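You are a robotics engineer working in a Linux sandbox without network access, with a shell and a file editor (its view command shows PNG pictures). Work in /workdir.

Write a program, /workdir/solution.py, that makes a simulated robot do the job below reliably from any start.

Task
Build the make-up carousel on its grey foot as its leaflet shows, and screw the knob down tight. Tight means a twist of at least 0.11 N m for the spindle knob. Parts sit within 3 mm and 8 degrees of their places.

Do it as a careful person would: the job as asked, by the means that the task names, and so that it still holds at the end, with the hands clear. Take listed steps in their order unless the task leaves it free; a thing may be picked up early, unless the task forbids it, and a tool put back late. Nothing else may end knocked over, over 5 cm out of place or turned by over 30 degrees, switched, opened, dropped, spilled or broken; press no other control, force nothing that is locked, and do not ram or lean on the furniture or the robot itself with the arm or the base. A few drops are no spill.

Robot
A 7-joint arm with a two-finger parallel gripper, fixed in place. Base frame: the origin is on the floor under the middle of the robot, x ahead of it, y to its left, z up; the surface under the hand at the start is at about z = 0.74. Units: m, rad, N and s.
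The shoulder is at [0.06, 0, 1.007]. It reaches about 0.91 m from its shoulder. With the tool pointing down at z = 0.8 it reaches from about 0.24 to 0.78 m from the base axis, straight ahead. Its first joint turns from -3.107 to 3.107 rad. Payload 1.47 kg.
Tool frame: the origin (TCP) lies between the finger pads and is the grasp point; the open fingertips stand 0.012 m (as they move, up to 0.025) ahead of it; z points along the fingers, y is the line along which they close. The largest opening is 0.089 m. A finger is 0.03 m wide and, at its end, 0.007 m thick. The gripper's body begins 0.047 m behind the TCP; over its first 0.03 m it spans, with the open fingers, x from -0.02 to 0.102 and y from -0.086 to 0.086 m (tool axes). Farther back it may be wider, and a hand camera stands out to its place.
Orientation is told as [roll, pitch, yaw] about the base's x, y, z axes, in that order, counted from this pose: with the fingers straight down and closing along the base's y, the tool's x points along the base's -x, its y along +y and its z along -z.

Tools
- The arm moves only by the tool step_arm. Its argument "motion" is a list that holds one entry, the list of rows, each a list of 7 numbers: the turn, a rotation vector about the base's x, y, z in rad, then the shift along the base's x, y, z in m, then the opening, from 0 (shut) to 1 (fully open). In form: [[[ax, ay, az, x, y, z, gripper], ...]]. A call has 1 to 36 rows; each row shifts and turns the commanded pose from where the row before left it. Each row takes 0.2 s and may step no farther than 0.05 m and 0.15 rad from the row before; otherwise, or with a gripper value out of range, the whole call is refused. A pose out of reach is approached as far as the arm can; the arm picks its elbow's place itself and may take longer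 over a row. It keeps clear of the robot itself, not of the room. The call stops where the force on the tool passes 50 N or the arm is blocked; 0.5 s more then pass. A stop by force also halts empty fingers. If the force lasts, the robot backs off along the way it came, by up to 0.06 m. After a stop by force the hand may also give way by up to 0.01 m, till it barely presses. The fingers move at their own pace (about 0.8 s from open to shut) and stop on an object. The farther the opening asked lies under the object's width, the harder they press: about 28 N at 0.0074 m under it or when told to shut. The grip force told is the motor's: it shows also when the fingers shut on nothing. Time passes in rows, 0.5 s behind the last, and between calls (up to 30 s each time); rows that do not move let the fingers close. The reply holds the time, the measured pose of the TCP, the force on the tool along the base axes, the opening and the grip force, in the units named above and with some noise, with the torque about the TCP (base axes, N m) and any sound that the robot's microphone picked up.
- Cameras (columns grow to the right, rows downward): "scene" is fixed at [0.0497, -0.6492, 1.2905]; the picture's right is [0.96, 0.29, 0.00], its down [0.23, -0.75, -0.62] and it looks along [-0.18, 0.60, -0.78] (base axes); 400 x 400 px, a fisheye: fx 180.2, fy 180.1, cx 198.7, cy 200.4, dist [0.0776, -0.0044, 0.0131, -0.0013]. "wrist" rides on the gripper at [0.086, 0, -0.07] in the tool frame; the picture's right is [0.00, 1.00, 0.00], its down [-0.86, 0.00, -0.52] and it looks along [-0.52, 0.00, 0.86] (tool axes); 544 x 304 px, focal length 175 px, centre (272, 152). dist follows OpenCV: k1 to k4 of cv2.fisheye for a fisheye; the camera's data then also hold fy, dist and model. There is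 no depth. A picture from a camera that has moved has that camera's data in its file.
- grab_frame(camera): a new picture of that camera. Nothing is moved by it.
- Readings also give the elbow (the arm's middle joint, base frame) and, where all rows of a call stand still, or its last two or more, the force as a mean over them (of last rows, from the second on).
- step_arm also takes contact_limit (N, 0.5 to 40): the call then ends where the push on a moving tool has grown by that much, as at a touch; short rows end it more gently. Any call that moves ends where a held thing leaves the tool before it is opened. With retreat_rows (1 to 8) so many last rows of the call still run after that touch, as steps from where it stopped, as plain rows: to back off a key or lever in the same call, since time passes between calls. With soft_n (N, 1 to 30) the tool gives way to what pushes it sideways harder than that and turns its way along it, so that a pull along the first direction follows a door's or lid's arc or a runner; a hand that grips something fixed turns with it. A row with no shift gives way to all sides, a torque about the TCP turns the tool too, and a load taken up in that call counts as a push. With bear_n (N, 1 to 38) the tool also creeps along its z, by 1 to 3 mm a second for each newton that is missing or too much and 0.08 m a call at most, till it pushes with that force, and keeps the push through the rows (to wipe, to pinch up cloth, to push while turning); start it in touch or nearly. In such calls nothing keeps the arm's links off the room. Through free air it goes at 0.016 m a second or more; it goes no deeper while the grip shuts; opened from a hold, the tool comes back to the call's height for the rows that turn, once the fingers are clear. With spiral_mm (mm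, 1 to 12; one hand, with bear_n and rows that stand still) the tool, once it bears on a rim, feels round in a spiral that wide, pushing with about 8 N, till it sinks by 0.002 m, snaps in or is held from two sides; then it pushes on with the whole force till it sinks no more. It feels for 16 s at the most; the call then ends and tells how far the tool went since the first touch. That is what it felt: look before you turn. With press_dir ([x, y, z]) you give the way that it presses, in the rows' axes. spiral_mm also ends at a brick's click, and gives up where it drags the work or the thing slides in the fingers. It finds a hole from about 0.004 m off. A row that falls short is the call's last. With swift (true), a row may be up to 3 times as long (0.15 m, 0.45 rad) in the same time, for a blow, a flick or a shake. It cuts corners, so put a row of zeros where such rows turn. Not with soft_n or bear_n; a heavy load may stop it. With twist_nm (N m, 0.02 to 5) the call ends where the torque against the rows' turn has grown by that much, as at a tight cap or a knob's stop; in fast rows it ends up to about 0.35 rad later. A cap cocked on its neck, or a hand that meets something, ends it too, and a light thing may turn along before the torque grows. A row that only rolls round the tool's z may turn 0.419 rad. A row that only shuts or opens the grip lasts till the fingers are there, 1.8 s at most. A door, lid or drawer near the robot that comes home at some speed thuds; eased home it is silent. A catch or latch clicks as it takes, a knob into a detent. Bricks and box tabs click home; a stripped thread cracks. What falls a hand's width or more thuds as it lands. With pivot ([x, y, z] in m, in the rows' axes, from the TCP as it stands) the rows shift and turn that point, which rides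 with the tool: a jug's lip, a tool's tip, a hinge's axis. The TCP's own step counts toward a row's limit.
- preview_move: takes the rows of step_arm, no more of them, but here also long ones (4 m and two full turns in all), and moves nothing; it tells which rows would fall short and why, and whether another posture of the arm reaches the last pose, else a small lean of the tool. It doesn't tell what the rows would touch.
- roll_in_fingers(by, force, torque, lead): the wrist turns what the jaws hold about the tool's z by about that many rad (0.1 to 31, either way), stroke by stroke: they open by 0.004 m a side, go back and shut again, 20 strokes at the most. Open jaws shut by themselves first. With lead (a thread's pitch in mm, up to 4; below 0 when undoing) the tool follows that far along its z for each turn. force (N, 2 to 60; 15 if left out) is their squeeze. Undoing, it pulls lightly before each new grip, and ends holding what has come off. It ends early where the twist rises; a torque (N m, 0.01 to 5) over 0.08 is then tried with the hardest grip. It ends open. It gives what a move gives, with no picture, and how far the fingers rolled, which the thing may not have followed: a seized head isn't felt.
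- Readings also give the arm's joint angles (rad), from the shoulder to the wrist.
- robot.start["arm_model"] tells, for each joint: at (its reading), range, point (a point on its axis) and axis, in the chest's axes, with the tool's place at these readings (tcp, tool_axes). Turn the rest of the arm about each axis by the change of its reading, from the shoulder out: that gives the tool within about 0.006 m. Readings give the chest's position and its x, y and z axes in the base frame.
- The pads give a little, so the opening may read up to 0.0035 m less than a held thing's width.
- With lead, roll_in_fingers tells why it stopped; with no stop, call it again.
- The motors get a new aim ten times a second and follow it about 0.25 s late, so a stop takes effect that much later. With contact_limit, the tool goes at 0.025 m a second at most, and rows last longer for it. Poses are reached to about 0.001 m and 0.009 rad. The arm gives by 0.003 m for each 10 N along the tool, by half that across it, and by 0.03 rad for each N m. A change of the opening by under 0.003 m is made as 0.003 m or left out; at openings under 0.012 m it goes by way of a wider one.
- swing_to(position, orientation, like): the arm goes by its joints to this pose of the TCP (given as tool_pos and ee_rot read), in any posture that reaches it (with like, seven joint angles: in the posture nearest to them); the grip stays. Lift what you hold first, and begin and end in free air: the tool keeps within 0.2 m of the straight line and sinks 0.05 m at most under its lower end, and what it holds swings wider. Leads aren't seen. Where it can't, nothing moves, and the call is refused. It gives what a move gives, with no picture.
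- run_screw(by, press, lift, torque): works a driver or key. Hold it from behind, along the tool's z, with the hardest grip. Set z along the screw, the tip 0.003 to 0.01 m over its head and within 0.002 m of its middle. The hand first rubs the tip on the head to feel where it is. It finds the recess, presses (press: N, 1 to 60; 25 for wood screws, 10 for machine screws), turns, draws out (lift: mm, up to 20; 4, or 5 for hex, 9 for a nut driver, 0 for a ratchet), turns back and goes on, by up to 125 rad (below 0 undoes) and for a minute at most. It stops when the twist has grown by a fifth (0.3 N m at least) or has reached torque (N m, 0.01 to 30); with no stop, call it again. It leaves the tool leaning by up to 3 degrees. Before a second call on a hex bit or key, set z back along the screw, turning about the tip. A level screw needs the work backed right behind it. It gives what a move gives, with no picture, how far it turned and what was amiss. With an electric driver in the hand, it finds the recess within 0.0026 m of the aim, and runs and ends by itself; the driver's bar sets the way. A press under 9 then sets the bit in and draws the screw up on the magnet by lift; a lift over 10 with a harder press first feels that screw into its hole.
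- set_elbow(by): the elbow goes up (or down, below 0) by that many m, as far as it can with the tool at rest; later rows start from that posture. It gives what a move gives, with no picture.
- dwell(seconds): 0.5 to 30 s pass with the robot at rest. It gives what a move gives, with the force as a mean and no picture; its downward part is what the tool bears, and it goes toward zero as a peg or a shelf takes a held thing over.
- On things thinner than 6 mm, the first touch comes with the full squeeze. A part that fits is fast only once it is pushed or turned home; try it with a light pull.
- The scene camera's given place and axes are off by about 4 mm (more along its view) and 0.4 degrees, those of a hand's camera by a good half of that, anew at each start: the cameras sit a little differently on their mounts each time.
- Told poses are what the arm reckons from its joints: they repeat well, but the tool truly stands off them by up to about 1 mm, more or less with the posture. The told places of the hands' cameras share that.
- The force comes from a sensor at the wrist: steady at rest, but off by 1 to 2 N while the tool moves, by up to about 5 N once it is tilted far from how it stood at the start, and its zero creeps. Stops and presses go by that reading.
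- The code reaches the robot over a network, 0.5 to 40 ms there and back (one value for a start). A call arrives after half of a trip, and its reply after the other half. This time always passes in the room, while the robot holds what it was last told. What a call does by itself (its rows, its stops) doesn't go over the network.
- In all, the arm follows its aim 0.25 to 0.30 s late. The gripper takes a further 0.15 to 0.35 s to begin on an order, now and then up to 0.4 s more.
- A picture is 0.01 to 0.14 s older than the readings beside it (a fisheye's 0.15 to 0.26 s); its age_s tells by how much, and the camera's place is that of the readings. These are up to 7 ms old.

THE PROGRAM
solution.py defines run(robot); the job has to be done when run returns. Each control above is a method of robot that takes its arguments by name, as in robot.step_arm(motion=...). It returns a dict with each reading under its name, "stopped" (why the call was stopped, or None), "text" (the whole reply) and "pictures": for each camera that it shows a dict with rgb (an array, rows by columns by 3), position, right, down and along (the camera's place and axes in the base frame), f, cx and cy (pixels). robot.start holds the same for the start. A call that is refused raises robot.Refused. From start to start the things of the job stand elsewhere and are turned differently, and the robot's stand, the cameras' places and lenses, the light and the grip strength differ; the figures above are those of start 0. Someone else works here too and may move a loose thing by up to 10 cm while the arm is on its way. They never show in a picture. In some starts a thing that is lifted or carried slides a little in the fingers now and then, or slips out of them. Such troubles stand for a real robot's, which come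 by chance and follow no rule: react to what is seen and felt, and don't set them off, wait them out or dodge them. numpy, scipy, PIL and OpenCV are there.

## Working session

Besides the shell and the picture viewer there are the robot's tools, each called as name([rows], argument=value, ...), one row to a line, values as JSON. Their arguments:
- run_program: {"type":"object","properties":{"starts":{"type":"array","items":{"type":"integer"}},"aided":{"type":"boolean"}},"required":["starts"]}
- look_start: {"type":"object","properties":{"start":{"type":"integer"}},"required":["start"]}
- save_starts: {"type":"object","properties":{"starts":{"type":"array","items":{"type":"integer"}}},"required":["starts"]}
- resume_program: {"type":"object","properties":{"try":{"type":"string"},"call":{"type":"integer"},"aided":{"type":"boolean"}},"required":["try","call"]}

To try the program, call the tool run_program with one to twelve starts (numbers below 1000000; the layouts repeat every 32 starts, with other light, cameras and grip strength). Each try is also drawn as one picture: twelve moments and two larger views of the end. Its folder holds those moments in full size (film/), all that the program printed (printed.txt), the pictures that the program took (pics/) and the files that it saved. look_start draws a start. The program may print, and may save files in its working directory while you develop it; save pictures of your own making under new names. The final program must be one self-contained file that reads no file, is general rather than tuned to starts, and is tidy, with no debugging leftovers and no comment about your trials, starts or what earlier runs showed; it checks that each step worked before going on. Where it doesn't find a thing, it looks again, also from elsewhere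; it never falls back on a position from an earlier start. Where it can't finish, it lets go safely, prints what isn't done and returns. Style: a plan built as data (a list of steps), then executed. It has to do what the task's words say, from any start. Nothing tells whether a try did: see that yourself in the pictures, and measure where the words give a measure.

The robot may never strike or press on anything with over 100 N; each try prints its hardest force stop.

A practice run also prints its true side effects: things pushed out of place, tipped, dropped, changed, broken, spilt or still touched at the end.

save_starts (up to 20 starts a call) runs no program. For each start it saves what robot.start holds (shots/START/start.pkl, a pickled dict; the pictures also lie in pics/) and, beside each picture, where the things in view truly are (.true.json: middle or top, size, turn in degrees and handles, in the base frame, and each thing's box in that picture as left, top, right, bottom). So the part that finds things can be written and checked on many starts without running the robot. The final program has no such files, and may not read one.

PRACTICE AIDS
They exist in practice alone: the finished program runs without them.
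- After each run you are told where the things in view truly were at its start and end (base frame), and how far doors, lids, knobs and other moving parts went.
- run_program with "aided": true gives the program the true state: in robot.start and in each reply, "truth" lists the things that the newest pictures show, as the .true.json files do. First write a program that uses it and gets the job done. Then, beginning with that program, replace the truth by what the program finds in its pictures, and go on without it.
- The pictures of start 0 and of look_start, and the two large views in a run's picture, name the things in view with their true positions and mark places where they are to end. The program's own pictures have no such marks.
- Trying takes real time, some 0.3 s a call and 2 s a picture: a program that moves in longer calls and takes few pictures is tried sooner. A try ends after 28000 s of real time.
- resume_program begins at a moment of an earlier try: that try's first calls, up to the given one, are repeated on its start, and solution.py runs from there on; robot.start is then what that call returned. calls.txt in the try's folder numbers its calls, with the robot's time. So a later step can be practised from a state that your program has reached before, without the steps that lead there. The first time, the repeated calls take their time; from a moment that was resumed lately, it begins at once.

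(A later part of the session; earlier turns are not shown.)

```bash
cd /workdir && cat src/a_base.py src/b_arm.py
```

```text
from contextlib import suppress
from dataclasses import dataclass
from functools import lru_cache, partial
from itertools import islice
from typing import Callable, NamedTuple

import cv2
import numpy as np
from scipy import ndimage
from scipy.spatial.transform import Rotation

# Lengths are in millimetres and angles in radians, except in the calls to the robot.
TABLE = 740.0
SHOULDER = np.array([60.0, 0.0, 1007.0])
UP = np.array([0.0, 0.0, 1.0])
FINGERS_DOWN = np.diag([-1.0, 1.0, -1.0])
FULL_OPENING = 89.0


class Trouble(Exception):
    """A step did not go as planned."""


def wrap(angle, period=2 * np.pi):
    return (angle + period / 2) % period - period / 2


def unit(vector):
    return vector / np.linalg.norm(vector, axis=-1, keepdims=True)


def turn(vector):
    return Rotation.from_rotvec(vector).as_matrix()


def turn_vector(matrix):
    return Rotation.from_matrix(matrix).as_rotvec()


def spin(angle):
    c, s = np.cos(angle), np.sin(angle)
    return np.array([[c, -s, 0.0], [s, c, 0.0], [0.0, 0.0, 1.0]])


def toward(angle):
    return np.array([np.cos(angle), np.sin(angle), 0.0])


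def bearing(vector):
    return float(np.arctan2(vector[1], vector[0]))


def apart(a, b):
    """Distance between two points, seen from above."""
    return float(np.hypot(a[0] - b[0], a[1] - b[1]))


def azimuth(point):
    return bearing(np.asarray(point)[:2] - SHOULDER[:2])


def swing_between(a, b):
    """The rotation vector that takes the direction a onto b by the shortest way."""
    axis = np.cross(a, b)
    size = np.linalg.norm(axis)
    return axis * (np.arctan2(size, a @ b) / size if size > 1e-9 else 0.0)


class Pose:
    """A place p and axes R; poses are chained with @ and applied to points by calling them."""

    def __init__(self, p=(0, 0, 0), R=None):
        self.p = np.array(p, float)
        self.R = np.eye(3) if R is None else np.array(R, float)

    def __matmul__(self, other):
        return Pose(self.p + self.R @ other.p, self.R @ other.R)

    def __call__(self, points):
        return np.asarray(points, float) @ self.R.T + self.p

    def inverse(self):
        return Pose(-self.R.T @ self.p, self.R.T)

    def shifted(self, by):
        return Pose(self.p + by, self.R)

    def raised(self, by):
        return self.shifted(by * UP)

    def between(self, other, share):
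        return Pose(self.p + share * (other.p - self.p), turn(share * turn_vector(other.R @ self.R.T)) @ self.R)

    def at_height(self, z):
        return Pose([self.p[0], self.p[1], z], self.R)

    @property
    def yaw(self):
        return bearing(self.R[:, 0])

    @property
    def tilt(self):
        return float(np.arccos(np.clip(self.R[2, 2], -1, 1)))


def standing(place, yaw=0.0, z=TABLE):
    return Pose([place[0], place[1], z], spin(yaw))


def hand_axes(heading, pitch=0.0, roll=0.0):
    """Tool axes with the camera looking along heading; pitch swings the fingertips that way."""
    return spin(heading) @ turn([0, -pitch, 0]) @ turn([roll, 0, 0]) @ FINGERS_DOWN


def heading_and_lean(R):
    lean = swing_between(-UP, R[:, 2])
    return bearing(-(turn(-lean) @ R)[:, 0]), lean


def tool_pose(reply):
    return Pose(1000 * np.array(reply["tool_pos"]), Rotation.from_euler("xyz", reply["ee_rot"]).as_matrix() @ FINGERS_DOWN)


# ---------------------------------------------------------------- the arm

ROW_SHIFT, ROW_TURN, MOST_ROWS = 45.0, 0.14, 36
UPPER_ARM, FOREARM, FOREARM_KINK, WRIST_OFFSET, HAND_LENGTH = 297.7, 351.2, 0.222, 76.0, 247.0
ARM_REACH, ARM_FOLDED, MOST_FOREARM_ROLL, MOST_HAND_ROLL = 640.0, 100.0, 1.9, 2.95


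class Posture:
    """How the arm stands at a tool pose while its elbow is up."""

    def __init__(self, pose):
        along = pose.R[:, 2]
        back = pose.p - HAND_LENGTH * along
        forearm = toward(azimuth(back))
        for _ in range(3):
            self.wrist = back - WRIST_OFFSET * unit(forearm - (forearm @ along) * along)
            distance, side = np.linalg.norm(self.wrist - SHOULDER), azimuth(self.wrist)
            bend = np.arccos(min(1.0, (FOREARM ** 2 + distance ** 2 - UPPER_ARM ** 2) / (2 * FOREARM * distance)))
            dip = bend + FOREARM_KINK - np.arcsin((self.wrist - SHOULDER)[2] / distance)
            forearm = np.cos(dip) * toward(side) - np.sin(dip) * UP
        across = toward(side + np.pi / 2)
        self.forearm_roll = np.arctan2(along @ across, along @ (-np.sin(dip) * toward(side) - np.cos(dip) * UP))
        self.hand_roll = -bearing(forearm @ pose.R)
        self.spare = min(ARM_REACH - distance, (self.wrist - SHOULDER) @ toward(azimuth(pose.p)) - ARM_FOLDED)

    def allowed(self, spare):
        return self.spare > spare and abs(self.forearm_roll) < MOST_FOREARM_ROLL and abs(self.hand_roll) < MOST_HAND_ROLL


def line(start, goal, stride=ROW_SHIFT):
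    """Poses on the straight way from start to goal, one for each row."""
    angle = np.linalg.norm(turn_vector(goal.R @ start.R.T))
    count = int(max(1, np.ceil(np.linalg.norm(goal.p - start.p) / stride), np.ceil(angle / ROW_TURN)))
    return [start.between(goal, (k + 1) / count) for k in range(count)]


def twist(pose, hand_roll=None):
    """The camera's heading against the arm's, from about 0 to 2 pi; the last joint's range ends at both."""
    by_joint = np.pi - (Posture(pose).hand_roll if hand_roll is None else hand_roll)
    return by_joint + wrap(heading_and_lean(pose.R)[0] - azimuth(pose.p) - by_joint)


def polar(radius, side, z, R):
    return Pose(SHOULDER * [1, 1, 0] + radius * toward(side) + z * UP, R)


def arc(start, goal, first_twist):
    """Poses on a way round the shoulder on which the last joint stays within its range."""
    first, last = [np.r_[apart(pose.p, SHOULDER), azimuth(pose.p), pose.p[2], angle, spin(-azimuth(pose.p)) @ heading_and_lean(pose.R)[1]]
                   for pose, angle in ((start, first_twist), (goal, twist(goal)))]
    poses = [start]
    count = int(1 + max(abs(last - first) / [40, 40 / max(first[0], last[0]), 40, 0.12, 0.12, 0.12, 0.12]))
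    for k in range(count):
        radius, side, z, angle, *lean = first + (k + 1) / count * (last - first)
        poses += line(poses[-1], polar(radius, side, z, turn(spin(side) @ lean) @ hand_axes(side + angle)))
    return poses[1:]


def is_passable(way):
    """Whether the arm can follow the poses without a joint coming to its end."""
    postures = [Posture(pose) for pose in way]
    return (all(posture.spare > -6 and abs(posture.forearm_roll) < MOST_FOREARM_ROLL + 0.2 for posture in postures[1:-1])
            and np.abs(np.diff([posture.hand_roll for posture in postures[2:]])).max(initial=0) < np.pi)


class Arm:
    """Moves the tool and keeps track of its commanded pose (aim) and its measured pose."""

    def __init__(self, robot):
        self.robot, self.lift = robot, 0.0  # lift: how much higher the tool stands than it is told
        self.read(robot.start)
        self.aim, self.jaws = self.pose, FULL_OPENING

    def read(self, reply):
        self.reply = {**reply, "tool_pos": np.add(reply["tool_pos"], self.lift * UP / 1000)}
        self.pose = tool_pose(self.reply)
        self.force = np.array(reply.get("mean force", reply["wrist_force"]))
        self.opening = 1000 * reply["opening"]

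    @property
    def twist(self):
        return twist(self.aim, self.reply["joint angles"][6])

    def rows(self, poses):
        return [[[*map(float, turn_vector(b.R @ a.R.T)), *map(float, (b.p - a.p) / 1000), self.jaws / FULL_OPENING]
                 for a, b in zip([self.aim, *poses], poses)]]

    def follow(self, poses, **options):
        """Goes through the poses, one a row; tells whether the last one was reached."""
        for first in range(0, len(poses), MOST_ROWS):
            part = poses[first:first + MOST_ROWS]
            self.read(self.robot.step_arm(motion=self.rows(part), **options))
            if "on the row's line" in self.reply["text"]:
                way = part[-1].p - self.aim.p
                self.aim = self.aim.between(part[-1], np.clip((self.pose.p - self.aim.p) @ way / max(way @ way, 1e-9), 0, 1))
                return False
            if self.reply["stopped"] or "out of reach" in self.reply["text"]:
                self.aim = self.pose
                return False
            self.aim = part[-1]
        return True

    def swing(self, goal):
        """Goes by the joints to the goal, with the elbow up; tells whether the robot agreed to."""
        posture = Posture(goal)
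        like = [azimuth(posture.wrist), 0.0, 0.0, 1.9, posture.forearm_roll, 1.2, posture.hand_roll]
        place, angles = goal.raised(-self.lift).p / 1000, Rotation.from_matrix(goal.R @ FINGERS_DOWN).as_euler("xyz")
        try:
            self.read(self.robot.swing_to(position=place.tolist(), orientation=angles.tolist(), like=list(map(float, like))))
        except self.robot.Refused:
            return False
        self.aim = self.pose
        return not self.reply["stopped"]

    def straighten(self):
        """Brings the elbow back up where it has drifted aside; for free air only."""
        if abs(self.reply["joint angles"][2]) > 0.45:
            self.swing(self.aim)

    def go(self, poses, slack=0.0):
        """A move through free air, which may fall short by slack; what the arm then reads corrects the aim a little."""
        if not self.follow(poses + poses[-1:] * 2) and (self.reply["stopped"] or np.linalg.norm(self.pose.p - poses[-1].p) > slack):
            raise Trouble(self.reply["stopped"] or "a pose was out of reach")
        self.aim = self.aim.between(self.pose, 0.4)

    def go_straight(self, goal, stride=ROW_SHIFT):
        self.go(line(self.aim, goal, stride))

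    def feel(self, goal, limit, stride=2.0):
        """A slow, straight move that ends at a touch; tells whether the goal was reached."""
        return self.follow(line(self.aim, goal, stride), contact_limit=limit)

    def rest(self):
        self.follow([self.aim] * 3)

    def correct_height(self, by):
        self.lift, self.aim = self.lift + by, self.aim.raised(by)
        self.rest()

    def set_jaws(self, opening):
        self.jaws = float(opening)
        self.rest()
```

```bash
cd /workdir && cat src/c_shapes.py src/e1_scene.py src/e2_locate.py
```

```text
# ---------------------------------------------------------------- the shapes of the parts and of the hand

def ring(radius, z, middle=(0, 0)):
    count = int(np.clip(2.2 * radius, 16, 120))
    angles = np.arange(count) * 2 * np.pi / count
    c, s, zero = np.cos(angles), np.sin(angles), np.zeros(count)
    return np.c_[middle[0] + radius * c, middle[1] + radius * s, zero + z, -s, c, zero]


def stroke(a, b):
    a, b = np.array(a, float), np.array(b, float)
    length = np.linalg.norm(b - a)
    steps = np.linspace(1.5, length - 1.5, int(max(3, length / 2.5)))[:, None]
    return np.c_[a + steps * unit(b - a), np.tile(unit(b - a), (len(steps), 1))]


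def repeated(count, edges, first=0.0):
    spins = [spin(first + k * 2 * np.pi / count) for k in range(count)]
    return [np.c_[edge[:, :3] @ R.T, edge[:, 3:] @ R.T] for R in spins for edge in edges]


def tube(points, inner, outer, low, high):
    radius = np.hypot(points[..., 0], points[..., 1])
    return (radius >= inner) & (radius < outer) & (points[..., 2] > low) & (points[..., 2] < high)


def folded(points, count, first=0.0):
    """Points turned into the sector about +x of a shape with count equal sectors."""
    angle = wrap(np.arctan2(points[..., 1], points[..., 0]) - first, 2 * np.pi / count)
    radius = np.hypot(points[..., 0], points[..., 1])
    return np.stack([radius * np.cos(angle), radius * np.sin(angle), points[..., 2]], -1)


DIRECTIONS = np.array([np.cos(rise) * toward(side) + np.sin(rise) * UP for rise in (-1.5, -0.6, -0.05, 0.05, 0.6, 1.5) for side in 0.1 + np.arange(20) * np.pi / 10])


class Shape:
    """A part's solid, its sharp edges (point and tangent) and its round walls (radius, low, high)."""

    def __init__(self, name, material, radius, height, order, solid, edges, walls=()):
        self.name, self.material, self.radius, self.height = name, material, radius, height
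        self.order, self.solid, self.walls = order, solid, walls
        self.edges = np.vstack(edges) if edges else np.zeros((0, 6))
        span = np.arange(-radius + 0.5, radius, 2.0)
        lattice = np.stack(np.meshgrid(span, span, np.arange(0.5, height, 2.0)), -1)
        filled = solid(lattice)
        self.cloud = lattice[filled & ~ndimage.binary_erosion(filled)]
        points = np.vstack([self.cloud, self.edges[:, :3]])
        self.corners = points[np.unique((points @ DIRECTIONS.T).argmax(0))]

    def outline(self, eye):
        """All edges that may show from the point eye, in the shape's axes."""
        edges = [self.edges]
        for radius, low, high in self.walls:
            spread = np.arccos(min(1.0, radius / max(np.hypot(eye[0], eye[1]), 1e-6)))
            for side in (bearing(eye) - spread, bearing(eye) + spread):
                edges.append(stroke(radius * toward(side) + low * UP, radius * toward(side) + high * UP))
        return np.vstack(edges)


class Sphere(Shape):
    def outline(self, eye):
        middle = self.radius * UP
        R = turn(swing_between(UP, unit(eye - middle)))
        circle = ring(self.radius, 0.0)
        return np.c_[circle[:, :3] @ R.T + middle, circle[:, 3:] @ R.T]


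@dataclass(eq=False)
class Thing:
    shape: Shape
    pose: Pose

    def carried_by(self, pose):
        return Thing(self.shape, pose @ self.pose)

    @property
    def middle(self):
        return self.pose(self.shape.height / 2 * UP)

    @property
    def points(self):
        return self.pose(self.shape.cloud)

    @property
    def heights(self):
        """The heights of its lowest and its highest point."""
        heights = self.pose(self.shape.corners)[:, 2]
        return heights.min(), heights.max()


def inside(shape, points):
    near = (np.abs(points[..., :2]).max(-1) < shape.radius) & (points[..., 2] > 0) & (points[..., 2] < shape.height)
    near[near] = shape.solid(points[near])
    return near


PLATE, SEAT_TOP, SEAT_CIRCLE, SPINDLE_STEP, SPINDLE_TOP = 9.0, 20.0, 48.0, 134.0, 144.0
DISH_FLOOR, COLUMN_SHOULDER, GROOVE_ROOT, DECK_FLOOR, HOLE_CIRCLE, CUP_STEP = 3.8, 85.2, 9.0, 4.9, 44.0, 20.0
DIVIDER_OUTLINE = np.array([(-35.8, 0), (35.7, 0), (35.7, 32.8), (21.3, 52.1), (4, 59.6), (-35.8, 59.7)], float)

FOOT = Shape(
    "foot", "pale", 70.0, SPINDLE_TOP, 6,
    lambda P: (tube(P, 0, 70, 0, PLATE) | tube(P, 0, 5, 0, SPINDLE_STEP) | tube(P, 0, 4, 0, SPINDLE_TOP)
               | tube(folded(P, 6) - [SEAT_CIRCLE, 0, 0], 9.4, 11.2, 0, SEAT_TOP)),
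    [ring(70.1, PLATE), ring(69.8, 1.8)] + repeated(6, [ring(r, z, (SEAT_CIRCLE, 0)) for r, z in ((9.4, 20.6), (11.2, 19.6))]),
    [(5, PLATE, SPINDLE_STEP), (4, SPINDLE_STEP, SPINDLE_TOP)])
BALL = Sphere("ball", "steel", 8.0, 16.0, 0, lambda P: np.linalg.norm(P - 8 * UP, axis=-1) < 8, [])
DISH = Shape(
    "dish", "green", 85.0, 24.0, 0,
    lambda P: tube(P, 5.3, 85, 0, DISH_FLOOR) | tube(P, 82, 85, 0, 24),
    [ring(85, 23.6), ring(82, 23.6), ring(82.1, DISH_FLOOR), ring(84.6, 1.3), ring(5.2, DISH_FLOOR), ring(5.5, 0.3)])
COLUMN = Shape(
    "column", "pale", 20.0, 91.0, 4,
    lambda P: ((tube(P, 5.3, 20, 0, COLUMN_SHOULDER) & ((np.abs(P[..., :2]).min(-1) > 2.2) | tube(P, 0, GROOVE_ROOT, 0, 91)))
               | (tube(P, 5.3, 20, 0, 91) & (np.abs(P[..., :2]).max(-1) < 8.5))),
    [edge[np.abs(edge[:, :2]).min(1) > 3.5] for edge in (ring(20, COLUMN_SHOULDER), ring(20, 0))] + [ring(5.3, 91)]
    + repeated(4, [stroke((8.5, -8.5, 91), (8.5, 8.5, 91))]
               + [stroke((GROOVE_ROOT, y, COLUMN_SHOULDER), (20, y, COLUMN_SHOULDER)) for y in (-2.2, 2.2)]
               + [stroke((19.9, y, 0), (19.9, y, COLUMN_SHOULDER)) for y in (-2.2, 2.2)]),
    [(20, 0, COLUMN_SHOULDER)])
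DIVIDER = Shape(
    "divider", "pale", 36.0, 60.0, 1,
    lambda P: ((np.abs(P[..., 0]) < 36) & (np.abs(P[..., 1]) < 2) & (P[..., 2] > 0)
               & (P[..., 2] < np.interp(P[..., 0], *DIVIDER_OUTLINE[:1:-1].T))),
    [stroke((a[0], y, a[1]), (b[0], y, b[1])) for a, b in zip(DIVIDER_OUTLINE, np.roll(DIVIDER_OUTLINE, -1, 0)) for y in (-2, 2)]
    + [stroke((x, -2.5, z), (x, 2.5, z)) for x, z in DIVIDER_OUTLINE])
DECK = Shape(
    "deck", "green", 70.0, 16.0, 4,
    lambda P: (tube(P, 66.3, 69.5, 0, 16)
               | (tube(P, 0, 69.5, 0, DECK_FLOOR) & (np.abs(P[..., :2]).max(-1) > 8.8)
                  & ~tube(folded(P, 4, np.pi / 4) - [HOLE_CIRCLE, 0, 0], 0, 17, 0, 16))),
    [ring(69.5, 15.7), ring(66.3, 15.9), ring(66.4, DECK_FLOOR), ring(69.3, 0.3)]
    + repeated(4, [ring(16.85, z, (HOLE_CIRCLE, 0)) for z in (0.3, DECK_FLOOR)], np.pi / 4)
    + repeated(4, [stroke((8.8, -8.8, z), (8.8, 8.8, z)) for z in (0, DECK_FLOOR)]))
COLLAR = Shape(
    "collar", "black", 13.7, 10.0, 0, lambda P: tube(P, 5.9, 13.7, 0, 9.6),
    [ring(13.7, 9.6), ring(13.6, 0.2), ring(6, 9.8)], [(13.7, 0, 9.6)])
KNOB = Shape(
    "knob", "brass", 15.0, 27.0, 0,
    lambda P: tube(P, 0, 8, 0, 10) | tube(P, 0, np.minimum(14.8, 39 - P[..., 2]), 10, 27),
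    [ring(12, 26.9), ring(14.8, 23.7), ring(14.6, 10.7), ring(8.4, 0)], [(14.8, 10, 24), (8, 0, 10)])
CUP = Shape(
    "cup", "pink", 19.2, 45.0, 0,
    lambda P: tube(P, 13 * (P[..., 2] > 3), 14.5 + 0.09 * P[..., 2], 0, CUP_STEP + 2) | tube(P, 16.5, 19.1, CUP_STEP, 44.7),
    [ring(19.2, 44.5), ring(16.6, 44.8), ring(19.1, CUP_STEP), ring(14.5, 0.5)], [(19.1, CUP_STEP, 45)])
FINGERS = Shape(  # wide open, counted from 20 mm behind the TCP
    "fingers", "black", 60.0, 32.0, 0,
    lambda P: (np.abs(P[..., 0] - 0.6) < 14.4) & (np.abs(np.abs(P[..., 1]) - 48.2) < 3.8) & (P[..., 2] < 30.9),
    [stroke(np.multiply(a, (1, side, 1)), np.multiply(b, (1, side, 1))) for side in (-1, 1) for a, b in (
        ((15, 45.5, 31), (15, 52, 31)), ((11, 44.4, 30.7), (-12, 44.4, 30.7)), ((-13.8, 44.4, 30), (-13.8, 44.4, 10)), ((15, 52, 30), (15, 52, 14)))])


def fingertip(opening):
    """How far the fingertips stand ahead of the TCP; they swing on links 55 mm long."""
    return np.sqrt(55.0 ** 2 - (opening / 2 - 9) ** 2) - 30.0


def hand_blocks(opening):
    """The hand as blocks in the tool's axes, each between two rectangles (x0, x1, y0, y1, z)."""
    pad, tip = opening / 2, fingertip(opening)
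    knuckle = 58 + 0.32 * opening
    finger = [(-15, 15, pad, pad + 7, tip), (-15, 15, pad, pad + 9, tip - 28), (-16, 16, pad + 1, pad + 16, tip - 42),
              (-18, 18, pad + 2, pad + 33, tip - 56), (-18, 18, pad, knuckle, tip - 65), (-20, 20, 10, knuckle, -80)]
    mirrored = [(x0, x1, -y1, -y0, z) for x0, x1, y0, y1, z in finger]
    body = [(-20, 20, -30, 30, -46), (-28, 28, -56, 56, -76), (-28, 28, -56, 56, -102), (-42, 42, -52, 52, -112), (-48, 48, -48, 48, -290)]
    plug = [(-58, -20, -22, 22, -78), (-58, -20, -22, 22, -130)]
    camera = [(84, 102, -22, 22, -62), (68, 110, -22, 22, -76), (68, 110, -22, 22, -104), (30, 110, -22, 22, -112), (30, 110, -22, 22, -130)]
    return [pair for chain in (finger, mirrored, body, plug, camera) for pair in zip(chain, chain[1:])]


def block_points(block, spacing):
    """Points on the faces of a block; its corners alone where the spacing is wide."""
    a, b = np.array(block, float)
    sizes = np.array([max(a[1] - a[0], b[1] - b[0]), max(a[3] - a[2], b[3] - b[2]), abs(a[4] - b[4])])
    steps = np.stack(np.meshgrid(*[np.linspace(0, 1, int(np.ceil(size / spacing)) + 1) for size in sizes]), -1).reshape(-1, 3)
    u, v, w = steps[((steps == 0) | (steps == 1)).any(1)].T
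    x0, x1, y0, y1, z = (a + w[:, None] * (b - a)).T
    return np.c_[x0 + u * (x1 - x0), y0 + v * (y1 - y0), z]


# ---------------------------------------------------------------- finding things on the table

RACK_FLOOR, RACK_TOP, RIM = 5.0, 16.0, 8.0
DIVIDER_YAWS = np.arange(32) * np.pi / 16


class Grid:
    """Square cells over a piece of the table."""

    def __init__(self, middle, half, cell):
        self.cell, self.count = cell, 2 * int(half / cell) + 1
        self.corner = np.array(middle[:2], float) - cell * (self.count // 2)
        self.places = self.corner + cell * np.stack(np.meshgrid(*[np.arange(self.count)] * 2), -1)

    def cells(self, points):
        column, row = np.moveaxis(np.clip(np.round((points[..., :2] - self.corner) / self.cell).astype(int), 0, self.count - 1), -1, 0)
        return row, column

    def distances(self, point):
        return np.linalg.norm(self.places - point[:2], axis=-1)

    def distances_from(self, thing):
        """How far each cell is from what the thing covers, seen from above."""
        outline = cv2.convexHull(np.int32(self.cells(thing.pose(thing.shape.corners))[::-1]).T.copy())
        return self.cell * cv2.distanceTransform(cv2.fillConvexPoly(np.ones((self.count,) * 2, np.uint8), outline, 0), cv2.DIST_L2, 5)

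    def best(self, score):
        return self.places.reshape(-1, 2)[score.argmax()]

    def lay(self, view, image, height):
        """The image as it lies on the level plane that high over the table."""
        plane = np.c_[[self.cell, 0, 0], [0, self.cell, 0], np.r_[self.corner, TABLE + height] - view.pose.p]
        local = view.pose.R.T @ plane
        lens = np.array([[view.focal, 0, view.centre[0]], [0, view.focal, view.centre[1]], [0, 0, 1]])
        laid = cv2.warpPerspective(image.astype(np.float32), lens @ local, (self.count,) * 2, flags=cv2.INTER_LINEAR | cv2.WARP_INVERSE_MAP)
        steps = np.arange(self.count)
        return laid * (local[2, 0] * steps + local[2, 1] * steps[:, None] + local[2, 2] > 1)

    def agreed(self, views, test, height):
        """How much the views agree on a colour that passes the test at that height; near and steep views count most."""
        total = weight = 0.0
        for view in views:
            drop = max(view.pose.p[2] - TABLE - height, 1.0)
            share = self.lay(view, view.clear, height) * drop / np.hypot(self.distances(view.pose.p), drop) ** 3 * 400 ** 2
            total, weight = total + share * self.lay(view, view.image(test), height), weight + share
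        return (total / (weight + 0.15)).astype(np.float32)

    def mean_over(self, values, region):
        """The mean of values over a region about each cell; the region is a test of x and y."""
        x, y = np.meshgrid(*[self.cell * np.arange(-int(110 / self.cell), int(110 / self.cell) + 1)] * 2)
        kernel = region(x, y).astype(np.float32)
        rim = min(np.flatnonzero(kernel.any(0) | kernel.any(1))[0], len(kernel) - 1 - np.flatnonzero(kernel.any(0) | kernel.any(1))[-1])
        kernel = kernel[rim:len(kernel) - rim, rim:len(kernel) - rim]
        return cv2.filter2D(values, -1, kernel / kernel.sum())


def band(inner, outer, sector=None):
    def region(x, y):
        inside = (np.hypot(x, y) >= inner) & (np.hypot(x, y) <= outer)
        return inside if sector is None else inside & (np.abs(wrap(np.arctan2(y, x) - sector * np.pi / 4)) < 0.5)
    return region


def strip(yaw, x0, x1, y0, y1):
    def region(x, y):
        along, across = x * np.cos(yaw) + y * np.sin(yaw), y * np.cos(yaw) - x * np.sin(yaw)
        return (along >= x0) & (along <= x1) & (across >= y0) & (across <= y1)
    return region


# For each round part: its material, the height of its face, the ring that shows the material and the ring that does not.
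FACES = {
    FOOT: (Colour.grey, 12, (0, 64), (76, 88)), DISH: (Colour.green, 12, (0, 80), (92, 102)), DECK: (Colour.green, 10, (0, 66), (76, 84)),
    CUP: (Colour.pink, 45, (0, 18), (25, 32)), COLUMN: (Colour.white, 86, (7, 18), (24, 31)), COLLAR: (Colour.black, 10, (6, 13), (18, 25)),
    KNOB: (Colour.brass, 25, (0, 12), (20, 27)), BALL: (Colour.steel, 11, (0, 5.5), (11, 17))}


def top_edges(grid, views, lift):
    """For each cell and each of DIVIDER_YAWS, how much the views show the white top edge of a divider that stands there."""
    white = grid.agreed(views, Colour.white, DIVIDER.height + lift)
    return np.array([grid.mean_over(white, strip(yaw, -34, 8, -2.5, 2.5))
                     - np.maximum(grid.mean_over(white, strip(yaw, -34, 8, 8, 16)), grid.mean_over(white, strip(yaw, -34, 8, -16, -8)))
                     - 0.3 * grid.mean_over(white, strip(yaw, -54, -40, -3, 3)) for yaw in DIVIDER_YAWS])


def likeness(grid, views, shape, table, lift=0.0):
    """For each cell, how much the views look as if the shape stood there (lift above the table), and with which yaw."""
    if shape is DIVIDER:
        rack = grid.agreed(views, Colour.brown, RACK_TOP)
        scores = top_edges(grid, views, RACK_FLOOR) * [step(grid.mean_over(rack, strip(yaw, -40, 40, -18, 18)), 0.0, 0.25) for yaw in DIVIDER_YAWS]
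        return scores.max(0), DIVIDER_YAWS[scores.argmax(0)]
    material, height, inner, outer = FACES[shape]
    face, wood = grid.agreed(views, material, height + lift) * table, grid.agreed(views, Colour.wood, 0) * table
    round_it = np.sort([grid.mean_over(face, band(*outer, sector)) for sector in range(8)], 0)
    score = grid.mean_over(face, band(*inner)) - (round_it[-2:] if shape is BALL else round_it[-5:]).mean(0)
    about = band(shape.radius + 6, shape.radius + 36)
    in_the_open = step(grid.mean_over(wood, about) / (grid.mean_over(table, about) + 0.01), 0.1, 0.35)
    return score * in_the_open * grid.mean_over(table, band(0, 9)) ** 2, np.zeros(score.shape)


def table_top(grid, views):
    """The cells of the table: the rectangle about the largest stretch of wood, less its rim."""
    patches, count = ndimage.label(ndimage.binary_opening(grid.agreed(views, Colour.wood, 0) > 0.5, np.ones((3, 3))))
    table = np.zeros(patches.shape, np.uint8)
    if count:
        largest = patches == 1 + np.bincount(patches.ravel())[1:].argmax()
        outline = cv2.boxPoints(cv2.minAreaRect(np.argwhere(largest)[:, ::-1].astype(np.float32)))
        cv2.fillConvexPoly(table, np.round(outline).astype(np.int32), 1)
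    return cv2.erode(table, disc(round(RIM / grid.cell))).astype(np.float32)


def obstacle_heights(grid, views):
    """For each cell, the lowest height at which the views see past it, to the table or to a low wooden block."""
    heights = np.full((grid.count,) * 2, 300.0, np.float32)
    for level in (280, 250, 220, 200, 180, 160, 140, 120, 100, 85, 70, 55, 45, 35, 25, RACK_TOP):
        past = [(np.maximum(view.image(Colour.wood), view.image(Colour.brown)) > 0.5) * view.clear for view in views]
        heights[sum(grid.lay(view, image, level) for view, image in zip(views, past)) > 1.5] = level
    heights[(grid.agreed(views, Colour.wood, 0) > 0.5) & (grid.agreed(views, Colour.brown, RACK_TOP) < 0.3)] = 0
    return heights


# ---------------------------------------------------------------- finding a part that may lie in any way

PLATES = (FOOT, DISH, DECK)
ANY_WAY = (4, 4, 4, 0.15, 0.15, 0.15)
ORIENTATIONS = Rotation.create_group("I").as_matrix() @ turn([0.2, 0.13, 0.0])
FLIPS = [np.diag(signs) for signs in ((1, 1, 1), (1, -1, -1), (-1, -1, 1), (-1, 1, -1))]
AT_REST = FLIPS[:2] + [turn(np.pi / 2 * toward(k * np.pi / 6)) for k in range(12)]


def evidence(view, shape, known):
    """For each pixel: 1 where it shows the shape's material and no known thing explains that, -1 where the shape cannot be."""
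    material = cv2.dilate(step(view.image(Colour.glint), 0, 0.6), disc(4)) if shape is BALL else view.image(MAY_BE[shape.material])
    gain, behind_dish = 2 * material - 1, np.any([view.covered_by(thing) for thing in known if thing.shape is DISH], 0)
    for thing in known:
        covered = view.covered_by(thing) & ~(behind_dish & (thing.shape is FOOT))
        if covered.any():
            stands_out = thing.shape in PLATES and material[covered].mean() < 0.4
            gain[covered] = np.clip(gain[covered], -0.3, float(stands_out))
    return gain * view.clear


def likely_spots(grid, views, gains, shape, allowed):
    """The points over the grid at which the views agree best on something unexplained, the likeliest first."""
    heights = np.arange(3, 35 if shape is BALL else 170, 5)
    patch = band(0, min(0.7 * shape.radius, 25))
    scores = np.array([grid.mean_over(sum(grid.lay(view, gain, height) for view, gain in zip(views, gains)), patch) for height in heights])
    score = scores.max(0) * allowed
    while score.max() > 0.3:
        place = grid.best(score)
        yield np.r_[place, TABLE + heights[scores.argmax(0).flat[score.argmax()]]]
        score[grid.distances(place) < shape.radius + 20] = 0


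def overlap(views, gains, points):
    """The evidence within the outline of the points, summed over the views."""
    total = 0.0
    for view, gain in zip(views, gains):
        outline = cv2.convexHull(np.int32(8 * np.clip(view.project(points)[0], 0, np.subtract(gain.shape[::-1], 1))))
        left, top, width, height = cv2.boundingRect(outline // 8)
        mask = cv2.fillConvexPoly(np.zeros((height, width), np.float32), outline - [8 * left, 8 * top], 1.0, shift=3)
        total += float(np.vdot(mask, gain[top:top + height, left:left + width]))
    return total


def outline_poses(views, gains, shape, spot):
    """Poses near the spot in which the shape's outline covers the evidence well."""
    centre = Pose(-shape.height / 2 * UP)
    corners, arm = centre(shape.corners), np.hypot(shape.radius, shape.height / 2)

    def merit(pose):
        points = pose(corners)
        return overlap(views, gains, points) - 30 * max(0.0, TABLE - 1 - points[:, 2].min())

    def climb(best, size):
        for _ in range(5):
            before = best
            for nudge in size * np.vstack([np.eye(6), -np.eye(6)]):
                pose = Pose(best[1].p + nudge[:3], turn(1.5 * nudge[3:] / arm) @ best[1].R)
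                best = max(best, (merit(pose), pose), key=lambda option: option[0])
            if best is before:
                break
        return best

    options = [(merit(Pose(spot, R)), Pose(spot, R)) for R in ORIENTATIONS]
    for count, size in ((40, 0.16), (16, 0.08), (8, 0.04), (6, 0.02)):
        options = sorted([climb(option, size * arm) for option in sorted(options, key=lambda option: -option[0])[:count]], key=lambda option: -option[0])
    poses = [pose @ Pose(R=flip) for _, pose in options[:3] for flip in FLIPS[:4 if shape is DIVIDER else 2]]
    if shape in (KNOB, CUP, COLLAR):  # their outlines are nearly the same from all sides
        poses += [Pose(poses[0].p, R) for R in AT_REST]
    return [pose @ centre for pose in poses]


def best_fit(views, shape, poses, others, slack=ANY_WAY, reaches=(5, 4) + REACHES):
    """Fits the shape from each of the poses; gives the part that the views confirm best, and the share of its edges that they show."""
    options = []
    for thing in (Thing(shape, pose) for pose in poses):
        (move,), (support,) = fit(views, [[thing]], slack, others, reaches, Pose(thing.middle))
        options.append((thing.carried_by(move), support))
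    return max(options, key=lambda option: option[1])


def locate(views, gains, shape, spot, others):
    """The part near the spot as the views show it, and the share of its edges that they confirm."""
    thing, support = best_fit(views, shape, outline_poses(views, gains, shape, spot), others)
    if shape.order == 4:
        turns = [yaw * thing.pose.R[:, 2] for yaw in np.arange(15) * np.pi / 30]
        return best_fit(views, shape, [search(views, [thing], 1, turns, others) @ thing.pose], others)
    return thing, support


def locate_upright(views, spot, reach, others):
    """The divider that stands within reach of the spot, found by its top edge, and the share of its edges that the views confirm."""
    grid, poses = Grid(spot, reach + 55, 1.5), []
    allowed = (grid.distances(spot) < reach) * np.all([grid.distances_from(other) > 6 for other in others if other.shape.material == "pale"], 0)
    for lift in (0.0, RACK_FLOOR, RACK_TOP + 1, 32.0):  # on the table, in the rack, on it or in the dish
        scores = top_edges(grid, views, lift) * allowed
        found = standing(grid.best(scores.max(0)), DIVIDER_YAWS[scores.max((1, 2)).argmax()], TABLE + lift)
        for pose in (found, found @ Pose([-26, 0, 0], spin(np.pi))):
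            poses.append(search(views, [Thing(DIVIDER, pose)], 18, np.outer((0, -0.07, 0.07), UP), others, pose.R * [1, 0.3, 1]) @ pose)
    return best_fit(views, DIVIDER, poses, others, LEVEL, REACHES[2:])


def locate_ball(views, gains, spot):
    """The ball near the spot, and how clearly it shows; its glint seems to lie half its radius over its middle."""
    grid, heights = Grid(spot, 20, 1.0), np.arange(12, 36, 2)
    glints = [cv2.GaussianBlur(cv2.dilate(view.image(Colour.glint) * (gain > 0), disc(1)), (0, 0), 1.5) for view, gain in zip(views, gains)]
    seen = np.sort([[grid.lay(view, glint, height) for view, glint in zip(views, glints)] for height in heights], 1)
    scores = (seen[:, :-1].sum(1) + 0.3 * seen[:, -1]) / (len(views) - 0.7)
    level = scores.max((1, 2)).argmax()
    lift = heights[level] - 1.5 * BALL.radius
    return Thing(BALL, standing(grid.best(scores[level]), 0.0, TABLE + lift * (lift > 3))), scores.max()
```

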